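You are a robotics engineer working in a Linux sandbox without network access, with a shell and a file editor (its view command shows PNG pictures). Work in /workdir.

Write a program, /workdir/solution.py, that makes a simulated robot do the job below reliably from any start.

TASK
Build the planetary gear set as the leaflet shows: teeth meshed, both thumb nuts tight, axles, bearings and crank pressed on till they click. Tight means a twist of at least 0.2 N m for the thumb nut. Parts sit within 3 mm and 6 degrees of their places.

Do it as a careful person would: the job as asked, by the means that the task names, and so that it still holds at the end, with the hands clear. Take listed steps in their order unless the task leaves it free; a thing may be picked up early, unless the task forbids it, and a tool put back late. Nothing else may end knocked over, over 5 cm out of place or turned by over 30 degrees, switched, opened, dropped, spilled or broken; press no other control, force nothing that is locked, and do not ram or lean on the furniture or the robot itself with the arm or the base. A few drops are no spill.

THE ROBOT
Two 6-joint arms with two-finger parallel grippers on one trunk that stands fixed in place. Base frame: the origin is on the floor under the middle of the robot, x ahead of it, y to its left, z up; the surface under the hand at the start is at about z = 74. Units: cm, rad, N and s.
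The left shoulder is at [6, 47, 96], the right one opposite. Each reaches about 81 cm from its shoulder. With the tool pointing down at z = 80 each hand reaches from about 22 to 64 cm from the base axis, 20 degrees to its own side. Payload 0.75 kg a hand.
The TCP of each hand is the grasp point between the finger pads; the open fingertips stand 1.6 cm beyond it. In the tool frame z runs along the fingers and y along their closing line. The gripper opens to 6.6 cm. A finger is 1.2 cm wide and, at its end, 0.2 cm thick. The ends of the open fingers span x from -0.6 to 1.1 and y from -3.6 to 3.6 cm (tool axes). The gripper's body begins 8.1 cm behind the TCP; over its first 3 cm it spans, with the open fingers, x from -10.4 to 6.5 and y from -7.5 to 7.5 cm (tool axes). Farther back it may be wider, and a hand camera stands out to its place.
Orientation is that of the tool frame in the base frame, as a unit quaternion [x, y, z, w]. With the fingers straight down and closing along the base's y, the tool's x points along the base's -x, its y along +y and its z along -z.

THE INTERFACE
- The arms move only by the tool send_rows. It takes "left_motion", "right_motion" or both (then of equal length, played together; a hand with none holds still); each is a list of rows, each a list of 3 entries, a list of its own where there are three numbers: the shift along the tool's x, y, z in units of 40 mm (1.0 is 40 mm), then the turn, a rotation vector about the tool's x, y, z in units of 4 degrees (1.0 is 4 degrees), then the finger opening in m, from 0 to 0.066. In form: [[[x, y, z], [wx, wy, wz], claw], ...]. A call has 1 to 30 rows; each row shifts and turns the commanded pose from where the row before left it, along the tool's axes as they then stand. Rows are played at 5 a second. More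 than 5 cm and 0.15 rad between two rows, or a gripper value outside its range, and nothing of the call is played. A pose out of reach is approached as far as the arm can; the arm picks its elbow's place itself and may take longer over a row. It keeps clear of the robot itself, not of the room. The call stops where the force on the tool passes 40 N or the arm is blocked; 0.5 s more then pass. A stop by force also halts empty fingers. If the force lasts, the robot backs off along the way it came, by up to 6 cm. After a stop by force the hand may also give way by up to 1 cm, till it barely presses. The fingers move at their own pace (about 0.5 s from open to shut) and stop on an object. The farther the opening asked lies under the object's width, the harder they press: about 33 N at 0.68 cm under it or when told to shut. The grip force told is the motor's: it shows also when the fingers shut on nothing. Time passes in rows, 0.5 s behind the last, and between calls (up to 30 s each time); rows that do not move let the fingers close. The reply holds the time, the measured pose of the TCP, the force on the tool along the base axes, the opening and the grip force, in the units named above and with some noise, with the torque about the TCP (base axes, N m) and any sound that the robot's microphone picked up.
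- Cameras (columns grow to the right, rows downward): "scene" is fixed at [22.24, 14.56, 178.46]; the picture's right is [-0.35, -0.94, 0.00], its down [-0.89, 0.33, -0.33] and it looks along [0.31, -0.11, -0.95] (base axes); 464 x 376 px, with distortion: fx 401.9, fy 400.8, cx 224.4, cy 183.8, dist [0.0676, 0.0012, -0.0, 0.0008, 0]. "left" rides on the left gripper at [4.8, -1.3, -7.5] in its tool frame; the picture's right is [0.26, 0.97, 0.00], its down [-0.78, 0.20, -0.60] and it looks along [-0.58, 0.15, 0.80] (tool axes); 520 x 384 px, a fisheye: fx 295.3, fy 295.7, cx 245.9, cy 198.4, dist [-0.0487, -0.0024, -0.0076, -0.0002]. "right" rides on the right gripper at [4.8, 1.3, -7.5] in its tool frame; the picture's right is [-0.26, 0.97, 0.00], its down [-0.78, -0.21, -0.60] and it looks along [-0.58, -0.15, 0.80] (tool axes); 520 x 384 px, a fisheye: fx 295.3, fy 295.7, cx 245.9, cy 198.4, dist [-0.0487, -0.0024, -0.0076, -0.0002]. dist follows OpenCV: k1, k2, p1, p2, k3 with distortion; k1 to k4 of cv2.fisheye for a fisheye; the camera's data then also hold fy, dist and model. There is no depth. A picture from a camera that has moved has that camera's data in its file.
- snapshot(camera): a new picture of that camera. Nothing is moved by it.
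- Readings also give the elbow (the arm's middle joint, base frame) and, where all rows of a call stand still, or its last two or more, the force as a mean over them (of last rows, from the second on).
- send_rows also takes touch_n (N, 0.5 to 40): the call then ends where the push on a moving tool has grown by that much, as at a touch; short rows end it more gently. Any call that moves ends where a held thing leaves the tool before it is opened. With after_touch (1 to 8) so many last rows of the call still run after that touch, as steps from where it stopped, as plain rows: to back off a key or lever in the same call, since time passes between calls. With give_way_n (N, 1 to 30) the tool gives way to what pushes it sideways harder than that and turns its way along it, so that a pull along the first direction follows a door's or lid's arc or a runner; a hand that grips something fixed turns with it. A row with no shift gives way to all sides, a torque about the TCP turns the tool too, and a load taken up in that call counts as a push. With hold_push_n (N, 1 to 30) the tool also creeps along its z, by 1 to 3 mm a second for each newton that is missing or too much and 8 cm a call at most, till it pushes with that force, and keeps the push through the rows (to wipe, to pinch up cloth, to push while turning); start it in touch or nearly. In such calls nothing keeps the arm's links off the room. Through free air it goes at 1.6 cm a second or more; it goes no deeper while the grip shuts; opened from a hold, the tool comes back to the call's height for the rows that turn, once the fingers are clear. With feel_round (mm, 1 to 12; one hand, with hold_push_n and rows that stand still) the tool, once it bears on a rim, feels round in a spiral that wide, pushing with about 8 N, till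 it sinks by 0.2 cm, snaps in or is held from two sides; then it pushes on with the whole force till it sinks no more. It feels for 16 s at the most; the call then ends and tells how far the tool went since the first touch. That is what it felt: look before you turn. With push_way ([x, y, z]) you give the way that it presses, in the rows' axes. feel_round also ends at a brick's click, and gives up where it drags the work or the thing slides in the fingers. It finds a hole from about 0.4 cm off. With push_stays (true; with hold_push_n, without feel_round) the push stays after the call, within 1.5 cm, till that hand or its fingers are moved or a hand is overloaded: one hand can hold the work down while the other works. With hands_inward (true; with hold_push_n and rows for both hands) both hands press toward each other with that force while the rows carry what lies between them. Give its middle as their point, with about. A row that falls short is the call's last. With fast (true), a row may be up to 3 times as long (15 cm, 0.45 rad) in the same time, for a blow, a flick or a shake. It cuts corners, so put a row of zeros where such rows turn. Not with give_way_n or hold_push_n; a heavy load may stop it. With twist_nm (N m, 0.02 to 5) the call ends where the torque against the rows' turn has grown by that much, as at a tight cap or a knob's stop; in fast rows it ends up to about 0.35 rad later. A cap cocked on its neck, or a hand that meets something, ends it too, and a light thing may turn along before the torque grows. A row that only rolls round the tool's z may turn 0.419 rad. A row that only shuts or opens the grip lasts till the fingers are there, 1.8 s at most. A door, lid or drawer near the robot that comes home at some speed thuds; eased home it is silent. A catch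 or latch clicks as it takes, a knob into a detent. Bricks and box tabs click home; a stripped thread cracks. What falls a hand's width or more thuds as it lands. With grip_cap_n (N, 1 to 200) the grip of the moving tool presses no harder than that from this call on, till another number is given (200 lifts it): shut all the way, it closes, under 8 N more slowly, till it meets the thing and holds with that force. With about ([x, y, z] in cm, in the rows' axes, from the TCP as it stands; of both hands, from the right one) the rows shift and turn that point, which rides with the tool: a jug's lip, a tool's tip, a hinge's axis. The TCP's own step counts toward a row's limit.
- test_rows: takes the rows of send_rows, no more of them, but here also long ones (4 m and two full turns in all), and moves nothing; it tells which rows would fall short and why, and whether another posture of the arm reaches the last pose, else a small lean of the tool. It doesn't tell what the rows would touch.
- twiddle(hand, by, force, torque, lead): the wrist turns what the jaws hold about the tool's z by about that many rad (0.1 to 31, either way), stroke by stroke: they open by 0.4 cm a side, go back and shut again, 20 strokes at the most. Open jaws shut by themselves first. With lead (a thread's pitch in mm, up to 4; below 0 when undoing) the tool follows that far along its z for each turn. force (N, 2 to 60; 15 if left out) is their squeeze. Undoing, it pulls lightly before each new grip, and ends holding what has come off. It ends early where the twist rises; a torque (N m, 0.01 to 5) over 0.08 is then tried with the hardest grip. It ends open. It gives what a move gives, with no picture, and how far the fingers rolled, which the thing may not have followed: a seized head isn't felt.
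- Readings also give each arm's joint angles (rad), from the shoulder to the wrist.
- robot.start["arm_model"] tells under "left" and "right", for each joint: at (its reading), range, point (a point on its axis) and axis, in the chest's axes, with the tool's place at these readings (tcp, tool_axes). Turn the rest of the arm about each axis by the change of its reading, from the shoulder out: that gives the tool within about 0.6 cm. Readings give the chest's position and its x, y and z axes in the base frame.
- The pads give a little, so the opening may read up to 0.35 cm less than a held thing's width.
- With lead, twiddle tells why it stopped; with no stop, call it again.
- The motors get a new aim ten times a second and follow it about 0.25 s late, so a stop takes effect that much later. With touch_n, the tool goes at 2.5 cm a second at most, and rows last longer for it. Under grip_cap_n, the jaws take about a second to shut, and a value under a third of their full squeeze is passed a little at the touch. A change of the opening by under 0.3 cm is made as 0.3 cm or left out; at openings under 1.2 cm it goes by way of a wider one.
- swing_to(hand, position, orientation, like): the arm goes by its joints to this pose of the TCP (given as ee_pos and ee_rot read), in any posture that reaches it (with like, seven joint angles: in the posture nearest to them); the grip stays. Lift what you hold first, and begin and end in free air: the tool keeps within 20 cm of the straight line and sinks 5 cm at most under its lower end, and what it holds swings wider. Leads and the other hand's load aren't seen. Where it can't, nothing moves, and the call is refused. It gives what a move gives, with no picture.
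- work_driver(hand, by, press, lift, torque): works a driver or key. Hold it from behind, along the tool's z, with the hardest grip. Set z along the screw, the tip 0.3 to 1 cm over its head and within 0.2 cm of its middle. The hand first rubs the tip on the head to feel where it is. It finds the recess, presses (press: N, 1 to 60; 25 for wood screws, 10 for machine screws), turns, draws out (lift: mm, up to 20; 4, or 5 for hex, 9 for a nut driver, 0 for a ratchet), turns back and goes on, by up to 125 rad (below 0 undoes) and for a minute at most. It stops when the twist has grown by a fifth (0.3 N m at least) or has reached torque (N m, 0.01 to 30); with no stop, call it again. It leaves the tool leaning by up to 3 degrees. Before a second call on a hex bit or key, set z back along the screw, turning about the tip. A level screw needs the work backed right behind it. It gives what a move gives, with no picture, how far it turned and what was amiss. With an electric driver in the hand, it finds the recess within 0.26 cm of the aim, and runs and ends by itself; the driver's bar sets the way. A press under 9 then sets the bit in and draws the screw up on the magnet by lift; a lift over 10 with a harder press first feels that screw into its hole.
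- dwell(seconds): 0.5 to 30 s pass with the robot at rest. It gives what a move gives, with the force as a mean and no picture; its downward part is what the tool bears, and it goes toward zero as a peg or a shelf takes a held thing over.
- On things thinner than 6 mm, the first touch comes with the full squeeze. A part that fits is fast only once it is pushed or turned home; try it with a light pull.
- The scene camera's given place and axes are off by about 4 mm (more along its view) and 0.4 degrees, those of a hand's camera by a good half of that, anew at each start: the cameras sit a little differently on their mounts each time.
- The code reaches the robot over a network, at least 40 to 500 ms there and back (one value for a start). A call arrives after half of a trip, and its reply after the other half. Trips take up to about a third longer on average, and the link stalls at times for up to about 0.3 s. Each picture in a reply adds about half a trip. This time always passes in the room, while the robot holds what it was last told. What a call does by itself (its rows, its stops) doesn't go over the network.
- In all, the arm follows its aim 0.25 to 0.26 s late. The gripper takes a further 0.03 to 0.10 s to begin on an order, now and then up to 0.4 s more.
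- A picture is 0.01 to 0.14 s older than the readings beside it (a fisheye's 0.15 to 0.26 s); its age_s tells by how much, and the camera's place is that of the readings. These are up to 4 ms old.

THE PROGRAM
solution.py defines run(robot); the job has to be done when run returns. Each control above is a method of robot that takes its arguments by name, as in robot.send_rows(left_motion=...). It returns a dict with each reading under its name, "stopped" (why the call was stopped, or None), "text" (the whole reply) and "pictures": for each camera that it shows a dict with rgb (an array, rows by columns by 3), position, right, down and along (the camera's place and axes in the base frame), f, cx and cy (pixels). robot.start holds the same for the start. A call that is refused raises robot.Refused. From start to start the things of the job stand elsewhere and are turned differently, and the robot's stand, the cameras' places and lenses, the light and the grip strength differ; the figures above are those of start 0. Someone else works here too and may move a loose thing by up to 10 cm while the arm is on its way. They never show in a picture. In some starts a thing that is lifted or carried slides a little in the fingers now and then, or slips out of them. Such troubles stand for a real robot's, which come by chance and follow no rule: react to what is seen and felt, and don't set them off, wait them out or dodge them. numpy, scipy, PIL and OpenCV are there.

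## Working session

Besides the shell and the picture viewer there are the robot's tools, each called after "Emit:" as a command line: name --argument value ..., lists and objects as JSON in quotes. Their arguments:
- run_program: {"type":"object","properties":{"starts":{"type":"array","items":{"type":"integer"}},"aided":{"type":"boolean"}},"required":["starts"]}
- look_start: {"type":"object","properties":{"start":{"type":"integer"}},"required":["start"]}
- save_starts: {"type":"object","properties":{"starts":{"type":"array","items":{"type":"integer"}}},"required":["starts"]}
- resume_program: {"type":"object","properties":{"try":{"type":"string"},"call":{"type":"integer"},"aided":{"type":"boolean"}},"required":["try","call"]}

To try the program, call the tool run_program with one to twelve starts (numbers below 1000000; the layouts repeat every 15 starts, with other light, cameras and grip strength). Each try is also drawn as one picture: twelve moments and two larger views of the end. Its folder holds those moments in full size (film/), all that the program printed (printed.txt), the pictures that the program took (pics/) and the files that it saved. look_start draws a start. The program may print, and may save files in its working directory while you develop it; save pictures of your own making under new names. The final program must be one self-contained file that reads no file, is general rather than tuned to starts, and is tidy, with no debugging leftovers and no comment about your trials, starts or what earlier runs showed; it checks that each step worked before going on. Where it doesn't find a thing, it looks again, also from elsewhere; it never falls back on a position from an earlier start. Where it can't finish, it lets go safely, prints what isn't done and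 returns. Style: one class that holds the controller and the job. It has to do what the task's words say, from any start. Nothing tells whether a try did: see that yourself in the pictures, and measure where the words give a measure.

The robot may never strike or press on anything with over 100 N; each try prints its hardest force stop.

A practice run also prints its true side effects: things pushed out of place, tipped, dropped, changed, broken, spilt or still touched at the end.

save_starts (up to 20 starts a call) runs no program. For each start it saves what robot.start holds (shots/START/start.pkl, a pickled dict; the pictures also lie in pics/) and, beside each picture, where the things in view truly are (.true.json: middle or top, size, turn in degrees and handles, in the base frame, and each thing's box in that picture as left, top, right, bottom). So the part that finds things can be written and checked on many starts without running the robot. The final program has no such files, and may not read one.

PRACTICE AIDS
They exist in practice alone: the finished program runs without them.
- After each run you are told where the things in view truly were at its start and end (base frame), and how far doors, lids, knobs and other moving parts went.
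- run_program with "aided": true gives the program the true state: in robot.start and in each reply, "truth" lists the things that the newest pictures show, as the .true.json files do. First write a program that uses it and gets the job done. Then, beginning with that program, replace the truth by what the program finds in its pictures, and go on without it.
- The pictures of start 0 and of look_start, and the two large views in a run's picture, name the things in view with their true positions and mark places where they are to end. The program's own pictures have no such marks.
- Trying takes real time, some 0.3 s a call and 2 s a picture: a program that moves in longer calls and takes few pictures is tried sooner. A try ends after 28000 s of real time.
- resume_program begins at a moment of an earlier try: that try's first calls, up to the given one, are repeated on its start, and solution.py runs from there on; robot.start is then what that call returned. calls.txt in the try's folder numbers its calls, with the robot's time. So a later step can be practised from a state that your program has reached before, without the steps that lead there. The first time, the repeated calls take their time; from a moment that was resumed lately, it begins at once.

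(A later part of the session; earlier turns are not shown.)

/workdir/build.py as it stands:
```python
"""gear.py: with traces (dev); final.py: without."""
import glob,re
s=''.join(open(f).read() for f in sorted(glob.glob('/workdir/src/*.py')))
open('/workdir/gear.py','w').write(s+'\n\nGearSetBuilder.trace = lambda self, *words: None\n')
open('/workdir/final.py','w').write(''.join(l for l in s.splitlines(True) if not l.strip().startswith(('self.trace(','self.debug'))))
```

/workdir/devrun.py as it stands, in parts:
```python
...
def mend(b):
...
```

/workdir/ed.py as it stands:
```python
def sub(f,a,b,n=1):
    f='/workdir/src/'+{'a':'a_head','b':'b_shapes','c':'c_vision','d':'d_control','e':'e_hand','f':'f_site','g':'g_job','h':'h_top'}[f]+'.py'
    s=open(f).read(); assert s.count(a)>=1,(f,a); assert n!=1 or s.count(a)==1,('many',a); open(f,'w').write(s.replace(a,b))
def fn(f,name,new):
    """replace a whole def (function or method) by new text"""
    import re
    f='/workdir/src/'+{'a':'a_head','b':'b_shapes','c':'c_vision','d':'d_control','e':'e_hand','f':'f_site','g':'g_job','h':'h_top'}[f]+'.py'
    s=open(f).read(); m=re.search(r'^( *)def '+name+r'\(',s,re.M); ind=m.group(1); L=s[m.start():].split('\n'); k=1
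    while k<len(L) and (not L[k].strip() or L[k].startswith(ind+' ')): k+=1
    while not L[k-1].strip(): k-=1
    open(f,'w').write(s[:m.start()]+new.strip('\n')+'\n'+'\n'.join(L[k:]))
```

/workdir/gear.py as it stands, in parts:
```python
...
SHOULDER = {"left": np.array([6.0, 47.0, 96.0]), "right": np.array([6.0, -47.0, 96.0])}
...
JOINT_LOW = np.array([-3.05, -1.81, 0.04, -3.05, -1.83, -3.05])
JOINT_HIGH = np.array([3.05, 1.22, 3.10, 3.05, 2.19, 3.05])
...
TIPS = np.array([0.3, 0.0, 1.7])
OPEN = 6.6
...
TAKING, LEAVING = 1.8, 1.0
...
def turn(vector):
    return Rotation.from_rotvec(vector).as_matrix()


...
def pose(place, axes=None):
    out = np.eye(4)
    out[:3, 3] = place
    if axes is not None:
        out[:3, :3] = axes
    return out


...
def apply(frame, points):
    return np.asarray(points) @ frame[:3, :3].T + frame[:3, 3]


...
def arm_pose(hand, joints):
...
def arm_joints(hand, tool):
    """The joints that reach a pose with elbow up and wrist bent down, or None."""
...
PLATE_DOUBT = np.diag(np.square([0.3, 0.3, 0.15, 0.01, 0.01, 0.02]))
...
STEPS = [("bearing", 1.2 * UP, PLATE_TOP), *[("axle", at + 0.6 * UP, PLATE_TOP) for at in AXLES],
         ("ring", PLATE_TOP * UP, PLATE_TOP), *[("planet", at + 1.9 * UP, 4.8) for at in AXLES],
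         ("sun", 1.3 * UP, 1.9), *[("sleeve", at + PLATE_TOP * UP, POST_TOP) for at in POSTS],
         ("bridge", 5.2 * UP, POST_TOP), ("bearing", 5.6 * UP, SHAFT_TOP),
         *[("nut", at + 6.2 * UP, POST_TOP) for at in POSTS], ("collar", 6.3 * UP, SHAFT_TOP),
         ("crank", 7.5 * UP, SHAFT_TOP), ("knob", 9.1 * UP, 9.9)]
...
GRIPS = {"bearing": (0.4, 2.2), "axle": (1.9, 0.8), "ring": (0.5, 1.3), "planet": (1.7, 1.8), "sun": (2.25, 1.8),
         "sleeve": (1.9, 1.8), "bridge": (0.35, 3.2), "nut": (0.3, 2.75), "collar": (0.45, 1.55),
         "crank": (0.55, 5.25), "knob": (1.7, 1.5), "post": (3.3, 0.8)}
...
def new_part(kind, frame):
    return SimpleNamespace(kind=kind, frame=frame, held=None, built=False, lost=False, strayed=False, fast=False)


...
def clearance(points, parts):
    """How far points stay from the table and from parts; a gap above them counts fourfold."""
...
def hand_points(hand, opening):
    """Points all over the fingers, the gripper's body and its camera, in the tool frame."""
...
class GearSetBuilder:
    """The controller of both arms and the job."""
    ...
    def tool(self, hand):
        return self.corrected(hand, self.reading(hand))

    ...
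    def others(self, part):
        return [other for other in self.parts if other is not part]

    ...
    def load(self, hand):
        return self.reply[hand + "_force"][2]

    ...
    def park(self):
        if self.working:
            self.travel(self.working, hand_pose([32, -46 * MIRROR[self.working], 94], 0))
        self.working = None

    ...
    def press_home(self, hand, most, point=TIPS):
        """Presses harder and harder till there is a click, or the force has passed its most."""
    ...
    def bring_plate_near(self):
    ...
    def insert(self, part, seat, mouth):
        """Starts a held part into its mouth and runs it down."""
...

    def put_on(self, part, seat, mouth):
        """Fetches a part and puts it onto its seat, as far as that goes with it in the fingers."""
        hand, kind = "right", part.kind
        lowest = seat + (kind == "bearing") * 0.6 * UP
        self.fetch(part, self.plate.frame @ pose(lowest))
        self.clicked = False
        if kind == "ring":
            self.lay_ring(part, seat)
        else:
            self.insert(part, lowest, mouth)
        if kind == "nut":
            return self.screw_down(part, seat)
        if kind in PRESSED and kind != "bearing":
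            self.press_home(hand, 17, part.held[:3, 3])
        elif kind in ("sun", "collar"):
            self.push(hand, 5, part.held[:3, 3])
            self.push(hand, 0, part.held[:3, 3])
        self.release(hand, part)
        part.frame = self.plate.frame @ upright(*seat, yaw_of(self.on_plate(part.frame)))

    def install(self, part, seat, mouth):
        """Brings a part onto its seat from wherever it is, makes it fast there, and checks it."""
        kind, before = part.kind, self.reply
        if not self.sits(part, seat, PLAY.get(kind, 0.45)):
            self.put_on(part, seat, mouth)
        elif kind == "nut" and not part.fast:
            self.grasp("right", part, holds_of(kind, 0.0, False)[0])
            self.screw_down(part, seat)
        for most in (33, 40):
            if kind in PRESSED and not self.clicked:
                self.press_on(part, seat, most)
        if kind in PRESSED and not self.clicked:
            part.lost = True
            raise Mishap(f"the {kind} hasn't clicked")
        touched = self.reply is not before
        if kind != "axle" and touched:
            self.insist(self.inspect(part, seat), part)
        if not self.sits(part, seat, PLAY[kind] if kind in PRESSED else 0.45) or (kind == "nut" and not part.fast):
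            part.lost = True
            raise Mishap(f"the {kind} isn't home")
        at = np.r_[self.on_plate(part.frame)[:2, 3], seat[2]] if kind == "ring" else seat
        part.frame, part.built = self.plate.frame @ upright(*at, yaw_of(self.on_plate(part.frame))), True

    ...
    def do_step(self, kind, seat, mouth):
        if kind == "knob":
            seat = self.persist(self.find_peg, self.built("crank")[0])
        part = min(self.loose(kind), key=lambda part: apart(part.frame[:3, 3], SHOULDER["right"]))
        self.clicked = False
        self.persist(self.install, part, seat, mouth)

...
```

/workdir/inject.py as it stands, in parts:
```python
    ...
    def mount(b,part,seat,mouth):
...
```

```bash
cd /workdir
python3 - <<'E'
from ed import *
sub('g','def mount(self, part, seat, mouth):','def put_on(self, part, seat, mouth):')
sub('g','self.mount(part, seat, mouth)','self.put_on(part, seat, mouth)')
E
sed -i 's/GearSetBuilder.mount/GearSetBuilder.put_on/g' inject.py; python3 build.py
cat > mock.py <<'E'
"""Ideal robot without vision: runs the job from a 'site' checkpoint to find planning faults and name errors."""
import sys; sys.path.insert(0,'/workdir')
import gear; from gear import *
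from devrun import load,mend
import pickle,glob,traceback,time,io,contextlib
class Robot:
    class Refused(Exception): pass
    def __init__(s,b): s.b=b; s.cmd={h:b.aim[h].copy() for h in SHOULDER}; s.w={h:6.6 for h in SHOULDER}; s.n=0; s.part=None; s.j5=9; s.low=9; s.turns=0; s.tz=0
    def send_rows(s,**kw):
        b=s.b; s.n+=1; h='left' if 'left_motion' in kw else 'right'; r=dict(b.reply,stopped=None,text='',heard='')
        for t,w,c in kw[h+'_motion']:
            assert np.linalg.norm(t)*4<=5.01 and 0<=c<=.0661
            s.cmd[h]=s.cmd[h]@pose(4*np.array(t),turn(np.radians(4*np.array(w)))); j=arm_joints(h,s.cmd[h]); assert j is not None,'unreachable'
            s.j5=min(s.j5,j[4]); assert np.all(j>JOINT_LOW-.02) and np.all(j<JOINT_HIGH+.02),('limit',j)
        m=arm_pose(h,j-b.sag[h]-b.lead[h]) if b.sag[h] is not None else s.cmd[h]
        r[h+'_ee_pos']=m[:3,3].tolist(); r[h+'_ee_rot']=Rotation.from_matrix(m[:3,:3]).as_quat().tolist()
        r[h+'_gripper_width']=max(c*100,(GRIPS[s.part.kind][1]-.15) if s.part is not None and c==0 else 0); r[h+'_force']=[0,0,0]
        r[h+'_ft_torque']=[0,0,.5 if s.turns>2 else 0]
        if 'twist_nm' in kw:
            s.turns+=1
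            if s.turns>2: r['stopped']='twist'; s.cmd[h]=m
        return r
def make(run,ck='site'):
    n,st=pickle.load(open(f'/workdir/runs/{run}/ck_{ck}.pkl','rb')); b=GearSetBuilder.__new__(GearSetBuilder); b.__dict__.update(st); mend(b)
    b.robot=R=Robot(b); log=[]; b.trace=lambda *a: log.append(a); b.log=log
    b.look=lambda h: dict(tool=b.tool(h)); b.spot=lambda *a,**k: True; b.spot_held=lambda *a: None
    b.measure_plate=lambda v,d=PLATE_DOUBT: d; b.trace_plate=lambda v: True; b.spot_plate=lambda *a: None; b.take_stock=lambda v: None
    b.locate=lambda part,views,place,reach: (part.frame,.9)
    gear.peg_turn=lambda v,c: (0.,1.)
    G=GearSetBuilder
    def grasp(h,part,held):
        R.part=part; R.turns=0; G.grasp(b,h,part,held); log.append(('clear',part.kind,clearance(apply(b.tool(h),hand_points(h,min(GRIPS[part.kind][1]+TAKING,OPEN))),b.others(part))))
    def pull(*a): R.part=new_part('post',None); G.pull(b,*a)
    def home(h,most,point=TIPS): G.press_home(b,h,8,point) if 0 else None; b.clicked=most>20
    def push(h,force,point=TIPS,wiggle=0): return G.push(b,h,0,point,wiggle)
    b.grasp=grasp; b.press_home=home; b.push=push; b.pull=pull
    return b
if __name__=='__main__':
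    for run in sys.argv[1:]:
        b=make(run,'setup'); t0=time.time(); k=-1
        try:
            b.bring_plate_near()
            for k,step in enumerate(STEPS): b.do_step(*step)
            b.park(); res='ok'
        except Exception as e: res=traceback.format_exc()[-700:]
        tilts=' '.join('%s%d'%(a[1][:2],round(a[4])) for a in b.log if a[0]=='gripped' and a[4]>10)
        print(run,k,res,b.robot.n,'j5 %.2f'%b.robot.j5,'%.0fs'%(time.time()-t0),tilts,[(a[1],round(float(a[2]),2)) for a in b.log if a[0]=='clear' and a[2]<.3],flush=True)
E
python3 mock.py 040_start1
```

```text
040_start1 19 ok 787 j5 0.37 14s be12 ax24 ax20 ax24 ax28 pl12 pl16 pl12 pl16 pl12 pl16 pl20 br12 be16 []
```

```bash
cd /workdir; ls; wc -l src/*.py final.py; cat solution.py
```

```text
__pycache__
an1.py
ba.py
brief.sh
build.py
cal0.py
calls.py
crank.py
crop.py
dev.py
devrun.py
dims.py
dims2.py
dropdata.py
drops.py
e1.py
e2.py
e3.py
ed.py
final.py
fing.py
fit0.py
gear.py
geo.py
handview.py
inject.py
j2.py
j3.py
job.py
joints.py
kin.py
knob.py
maps.py
mock.py
mont.py
nut.py
off.py
ortho.py
pic.py
pics
plan.py
plotsweep.py
res.sh
runs
shots
slides.py
solution.py
src
src_038
start0
surv.py
t1.py
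t2.py
t3.py
up.py
v
vis.py
   179 src/a_head.py
   277 src/b_shapes.py
   426 src/c_vision.py
   470 src/d_control.py
   242 src/e_hand.py
    87 src/f_site.py
   262 src/g_job.py
   145 src/h_top.py
  2056 final.py
  4144 total
import sys,os; sys.path.insert(0,'/workdir')
import inject
PLANS={1:({0:('here',0),1:('plate',.5,(1.0,1.0,4.5)),2:('here',0),3:('free',.5)},6),
       2:({5:('here',0),6:('free',.9),10:('free',.5)},12),
       4:({11:('free',.5),13:('here',0),15:('here',0),17:('free',.6),19:('free',.5)},99)}
def run(robot):
    s=int(os.getcwd().split('start')[-1]); steps,upto=PLANS.get(s,({},99))
    inject.drive(robot,steps,None,upto)
```

```bash
cd /workdir; cat mock.py; cat job.py; cat inject.py; cat brief.sh; cat res.sh
```

```text
"""Ideal robot without vision: runs the job from a 'site' checkpoint to find planning faults and name errors."""
import sys; sys.path.insert(0,'/workdir')
import gear; from gear import *
from devrun import load,mend
import pickle,glob,traceback,time,io,contextlib
class Robot:
    class Refused(Exception): pass
    def __init__(s,b): s.b=b; s.cmd={h:b.aim[h].copy() for h in SHOULDER}; s.w={h:6.6 for h in SHOULDER}; s.n=0; s.part=None; s.j5=9; s.low=9; s.turns=0; s.tz=0
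    def send_rows(s,**kw):
        b=s.b; s.n+=1; h='left' if 'left_motion' in kw else 'right'; r=dict(b.reply,stopped=None,text='',heard='')
        for t,w,c in kw[h+'_motion']:
            assert np.linalg.norm(t)*4<=5.01 and 0<=c<=.0661
            s.cmd[h]=s.cmd[h]@pose(4*np.array(t),turn(np.radians(4*np.array(w)))); j=arm_joints(h,s.cmd[h]); assert j is not None,'unreachable'
            s.j5=min(s.j5,j[4]); assert np.all(j>JOINT_LOW-.02) and np.all(j<JOINT_HIGH+.02),('limit',j)
        m=arm_pose(h,j-b.sag[h]-b.lead[h]) if b.sag[h] is not None else s.cmd[h]
        r[h+'_ee_pos']=m[:3,3].tolist(); r[h+'_ee_rot']=Rotation.from_matrix(m[:3,:3]).as_quat().tolist()
        r[h+'_gripper_width']=max(c*100,(GRIPS[s.part.kind][1]-.15) if s.part is not None and c==0 else 0); r[h+'_force']=[0,0,0]
        r[h+'_ft_torque']=[0,0,.5 if s.turns>2 else 0]
        if 'twist_nm' in kw:
            s.turns+=1
            if s.turns>2: r['stopped']='twist'; s.cmd[h]=m
        return r
def make(run,ck='site'):
    n,st=pickle.load(open(f'/workdir/runs/{run}/ck_{ck}.pkl','rb')); b=GearSetBuilder.__new__(GearSetBuilder); b.__dict__.update(st); mend(b)
    b.robot=R=Robot(b); log=[]; b.trace=lambda *a: log.append(a); b.log=log
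    b.look=lambda h: dict(tool=b.tool(h)); b.spot=lambda *a,**k: True; b.spot_held=lambda *a: None
    b.measure_plate=lambda v,d=PLATE_DOUBT: d; b.trace_plate=lambda v: True; b.spot_plate=lambda *a: None; b.take_stock=lambda v: None
    b.locate=lambda part,views,place,reach: (part.frame,.9)
    gear.peg_turn=lambda v,c: (0.,1.)
    G=GearSetBuilder
    def grasp(h,part,held):
        R.part=part; R.turns=0; G.grasp(b,h,part,held); log.append(('clear',part.kind,clearance(apply(b.tool(h),hand_points(h,min(GRIPS[part.kind][1]+TAKING,OPEN))),b.others(part))))
    def pull(*a): R.part=new_part('post',None); G.pull(b,*a)
    def home(h,most,point=TIPS): G.press_home(b,h,8,point) if 0 else None; b.clicked=most>20
    def push(h,force,point=TIPS,wiggle=0): return G.push(b,h,0,point,wiggle)
    b.grasp=grasp; b.press_home=home; b.push=push; b.pull=pull
    return b
if __name__=='__main__':
    for run in sys.argv[1:]:
        b=make(run,'setup'); t0=time.time(); k=-1
        try:
            b.bring_plate_near()
            for k,step in enumerate(STEPS): b.do_step(*step)
            b.park(); res='ok'
        except Exception as e: res=traceback.format_exc()[-700:]
        tilts=' '.join('%s%d'%(a[1][:2],round(a[4])) for a in b.log if a[0]=='gripped' and a[4]>10)
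        print(run,k,res,b.robot.n,'j5 %.2f'%b.robot.j5,'%.0fs'%(time.time()-t0),tilts,[(a[1],round(float(a[2]),2)) for a in b.log if a[0]=='clear' and a[2]<.3],flush=True)
"""Dev driver: whole job with checkpoints; FROM=(run,ck) resumes."""
import sys; sys.path.insert(0,'/workdir')
from gear import *
from devrun import *
import traceback,time
def drive(robot,FROM=None,upto=99):
    if FROM is None: b=GearSetBuilder(Proxy(robot)); first=-2
    else: b=restore(GearSetBuilder,robot,*FROM); first={'setup':-1,'site':0}.get(FROM[1]); first=int(FROM[1])+1 if first is None else first
    if FROM: mend(b)
    tracer(b); t0=time.time(); k=first
    try:
        for k in range(first,min(len(STEPS),upto)):
            say('=====',k,STEPS[k][0] if k>=0 else '',b.robot.n,round(time.time()-t0))
            if k==-2:
                b.set_up(); checkpoint(b,'setup'); say('front',b.front,b.scene_error)
                for p in b.parts: say(p.kind,p.frame[:2,3],round(np.degrees(yaw_of(p.frame))))
            elif k==-1: b.bring_plate_near(); checkpoint(b,'site')
            else: b.do_step(*STEPS[k]); checkpoint(b,str(k))
        b.park(); print('DONE',b.robot.n,round(time.time()-t0)); say('DONE')
    except Exception as e:
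        say(traceback.format_exc()); say('FAILED',k,repr(e)); print('FAILED',k,repr(e),b.robot.n,round(time.time()-t0))
        for c in ('scene',b.working or 'right'): b.robot.snapshot(camera=c)
"""Dev: whole job with dropped parts injected. PLAN[start] = {step: (mode, ...)}"""
import sys; sys.path.insert(0,'/workdir')
import gear, job
from gear import *
from devrun import *
def drive(robot,steps,FROM=None,upto=99):
    orig=GearSetBuilder.put_on; todo=dict(steps)
    def mount(b,part,seat,mouth):
        k=sum(p.built for p in b.parts); mode=todo.pop(k,None)
        if mode:
            h='right'; rng=np.random.default_rng(k+int(abs(b.plate.frame[0,3])*100))
            b.fetch(part,b.plate.frame@pose(seat+.6*UP))
            if mode[0]=='plate': tool=b.planned_pose(h,part,part.held,b.plate.frame@upright(*mode[2]),1.0)
            elif mode[0]=='free':
                pl=[p for p in b.free_places(h,part) if p[0,3]>b.front+9][0]; tool=raised(b.planned_pose(h,part,part.held,pl,1.0),2)
            else: tool=shifted(b.tool(h),[rng.uniform(-.5,0),rng.uniform(-.5,.5),0.5])
            b.travel(h,tool)
            if mode[1]: b.go(h,b.within_reach(h,moved(b.tool(h),np.r_[0,0,0,mode[1]*heading(bearing(h,tool[:3,3])+rng.choice([0,np.pi])+rng.uniform(-.7,.7))])))
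            say('INJECT',k,part.kind,mode,b.robot.n); part.frame=b.tool(h)@part.held; part.lost=True; b.carried=None; b.grip(h,OPEN)
            raise Mishap('injected drop')
        return orig(b,part,seat,mouth)
    GearSetBuilder.put_on=mount
    job.drive(robot,FROM,upto)
#!/bin/bash
grep -v '^    rub\|^    spot\|^    stock\|^CHECK\|^    slide \|^    press \|^    joints\|File\|^ *[~^]' /workdir/runs/$1*/say.txt | cut -c1-${2:-150}
#!/bin/bash
# res.sh RUN CK [upto]: write solution.py that resumes; prints the call number
cd /workdir; python3 build.py
cat > solution.py <<F
import sys; sys.path.insert(0,'/workdir')
from job import drive
def run(robot): drive(robot,$( [ -n "$1" ] && echo "('$1','$2')" || echo None ),${3:-99})
F
[ -n "$1" ] && grep "CHECKPOINT $2 " runs/$1*/say.txt; python3 -c "import job"
```

```bash
cd /workdir; python3 build.py; ls runs | grep '^040\|^038' | tr '\n' ' '; (OMP_NUM_THREADS=1 python3 mock.py 040_start2 040_start3 040_start4 040_start6 040_start7 040_start8 038_start9 > v/m1.txt 2>&1 &) ; OMP_NUM_THREADS=1 python3 mock.py 040_start11 040_start12 040_start14 040_start20 038_start10 038_start13 > v/m2.txt 2>&1; sleep 20; cat v/m1.txt v/m2.txt
```

```text
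038_start10 038_start11 038_start12 038_start13 038_start14 038_start2 038_start20 038_start4 038_start6 038_start7 038_start8 038_start9 040_start1 040_start11 040_start12 040_start14 040_start2 040_start20 040_start3 040_start4 040_start6 040_start7 040_start8 040_start2 19 ok 675 j5 0.44 9s ax12 ax16 ri32 sl24 br40 []
040_start3 19 ok 785 j5 0.26 14s ax20 ax24 ax28 ax24 pl16 pl12 pl16 pl16 pl16 pl16 pl16 pl16 su16 be12 kn12 []
040_start4 19 ok 764 j5 0.34 11s be12 ax24 ax16 ax24 ax28 pl12 pl16 pl12 pl16 pl12 pl16 pl12 pl16 be16 []
040_start6 19 ok 774 j5 0.26 12s ax16 ax20 ax28 ax24 pl16 pl16 pl20 pl32 su12 []
040_start7 19 ok 768 j5 0.20 10s ax24 ax24 ax28 ax28 ri40 pl16 pl16 pl16 pl12 pl16 su20 be12 []
040_start8 19 ok 781 j5 0.20 13s be16 ax28 ax28 ax28 ax24 pl12 pl16 pl12 pl16 pl12 pl16 pl12 pl16 su16 be16 []
038_start9 19 ok 788 j5 0.20 13s be16 ax24 ax20 ax28 ax28 pl16 pl12 pl16 pl16 pl12 pl16 su12 be20 []
040_start11 19 ok 788 j5 0.44 15s ax20 ax24 ax28 ax32 pl12 pl16 pl20 pl12 pl16 pl12 pl16 su16 be12 co12 []
040_start12 19 ok 769 j5 0.28 12s be16 ax24 ax24 ax28 ax32 pl12 pl16 pl12 pl16 pl12 pl16 pl12 pl16 su12 br12 be20 []
040_start14 19 ok 802 j5 0.45 12s ax20 ax28 ax24 ri12 pl16 pl12 pl12 pl16 pl20 pl16 pl12 su12 []
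040_start20 19 ok 807 j5 0.48 13s be12 ax24 ax20 ax24 ax28 ri20 pl12 pl16 pl12 pl16 pl12 pl16 pl12 pl16 be16 []
038_start10 19 ok 764 j5 0.19 13s be12 ax24 ax16 ax28 ax28 pl16 pl16 pl16 pl16 br12 be16 []
038_start13 19 ok 794 j5 0.46 13s ax16 ax20 ax28 ax24 ri20 pl16 pl16 pl16 pl16 pl12 pl16 pl28 pl16 su12 br12 []
```

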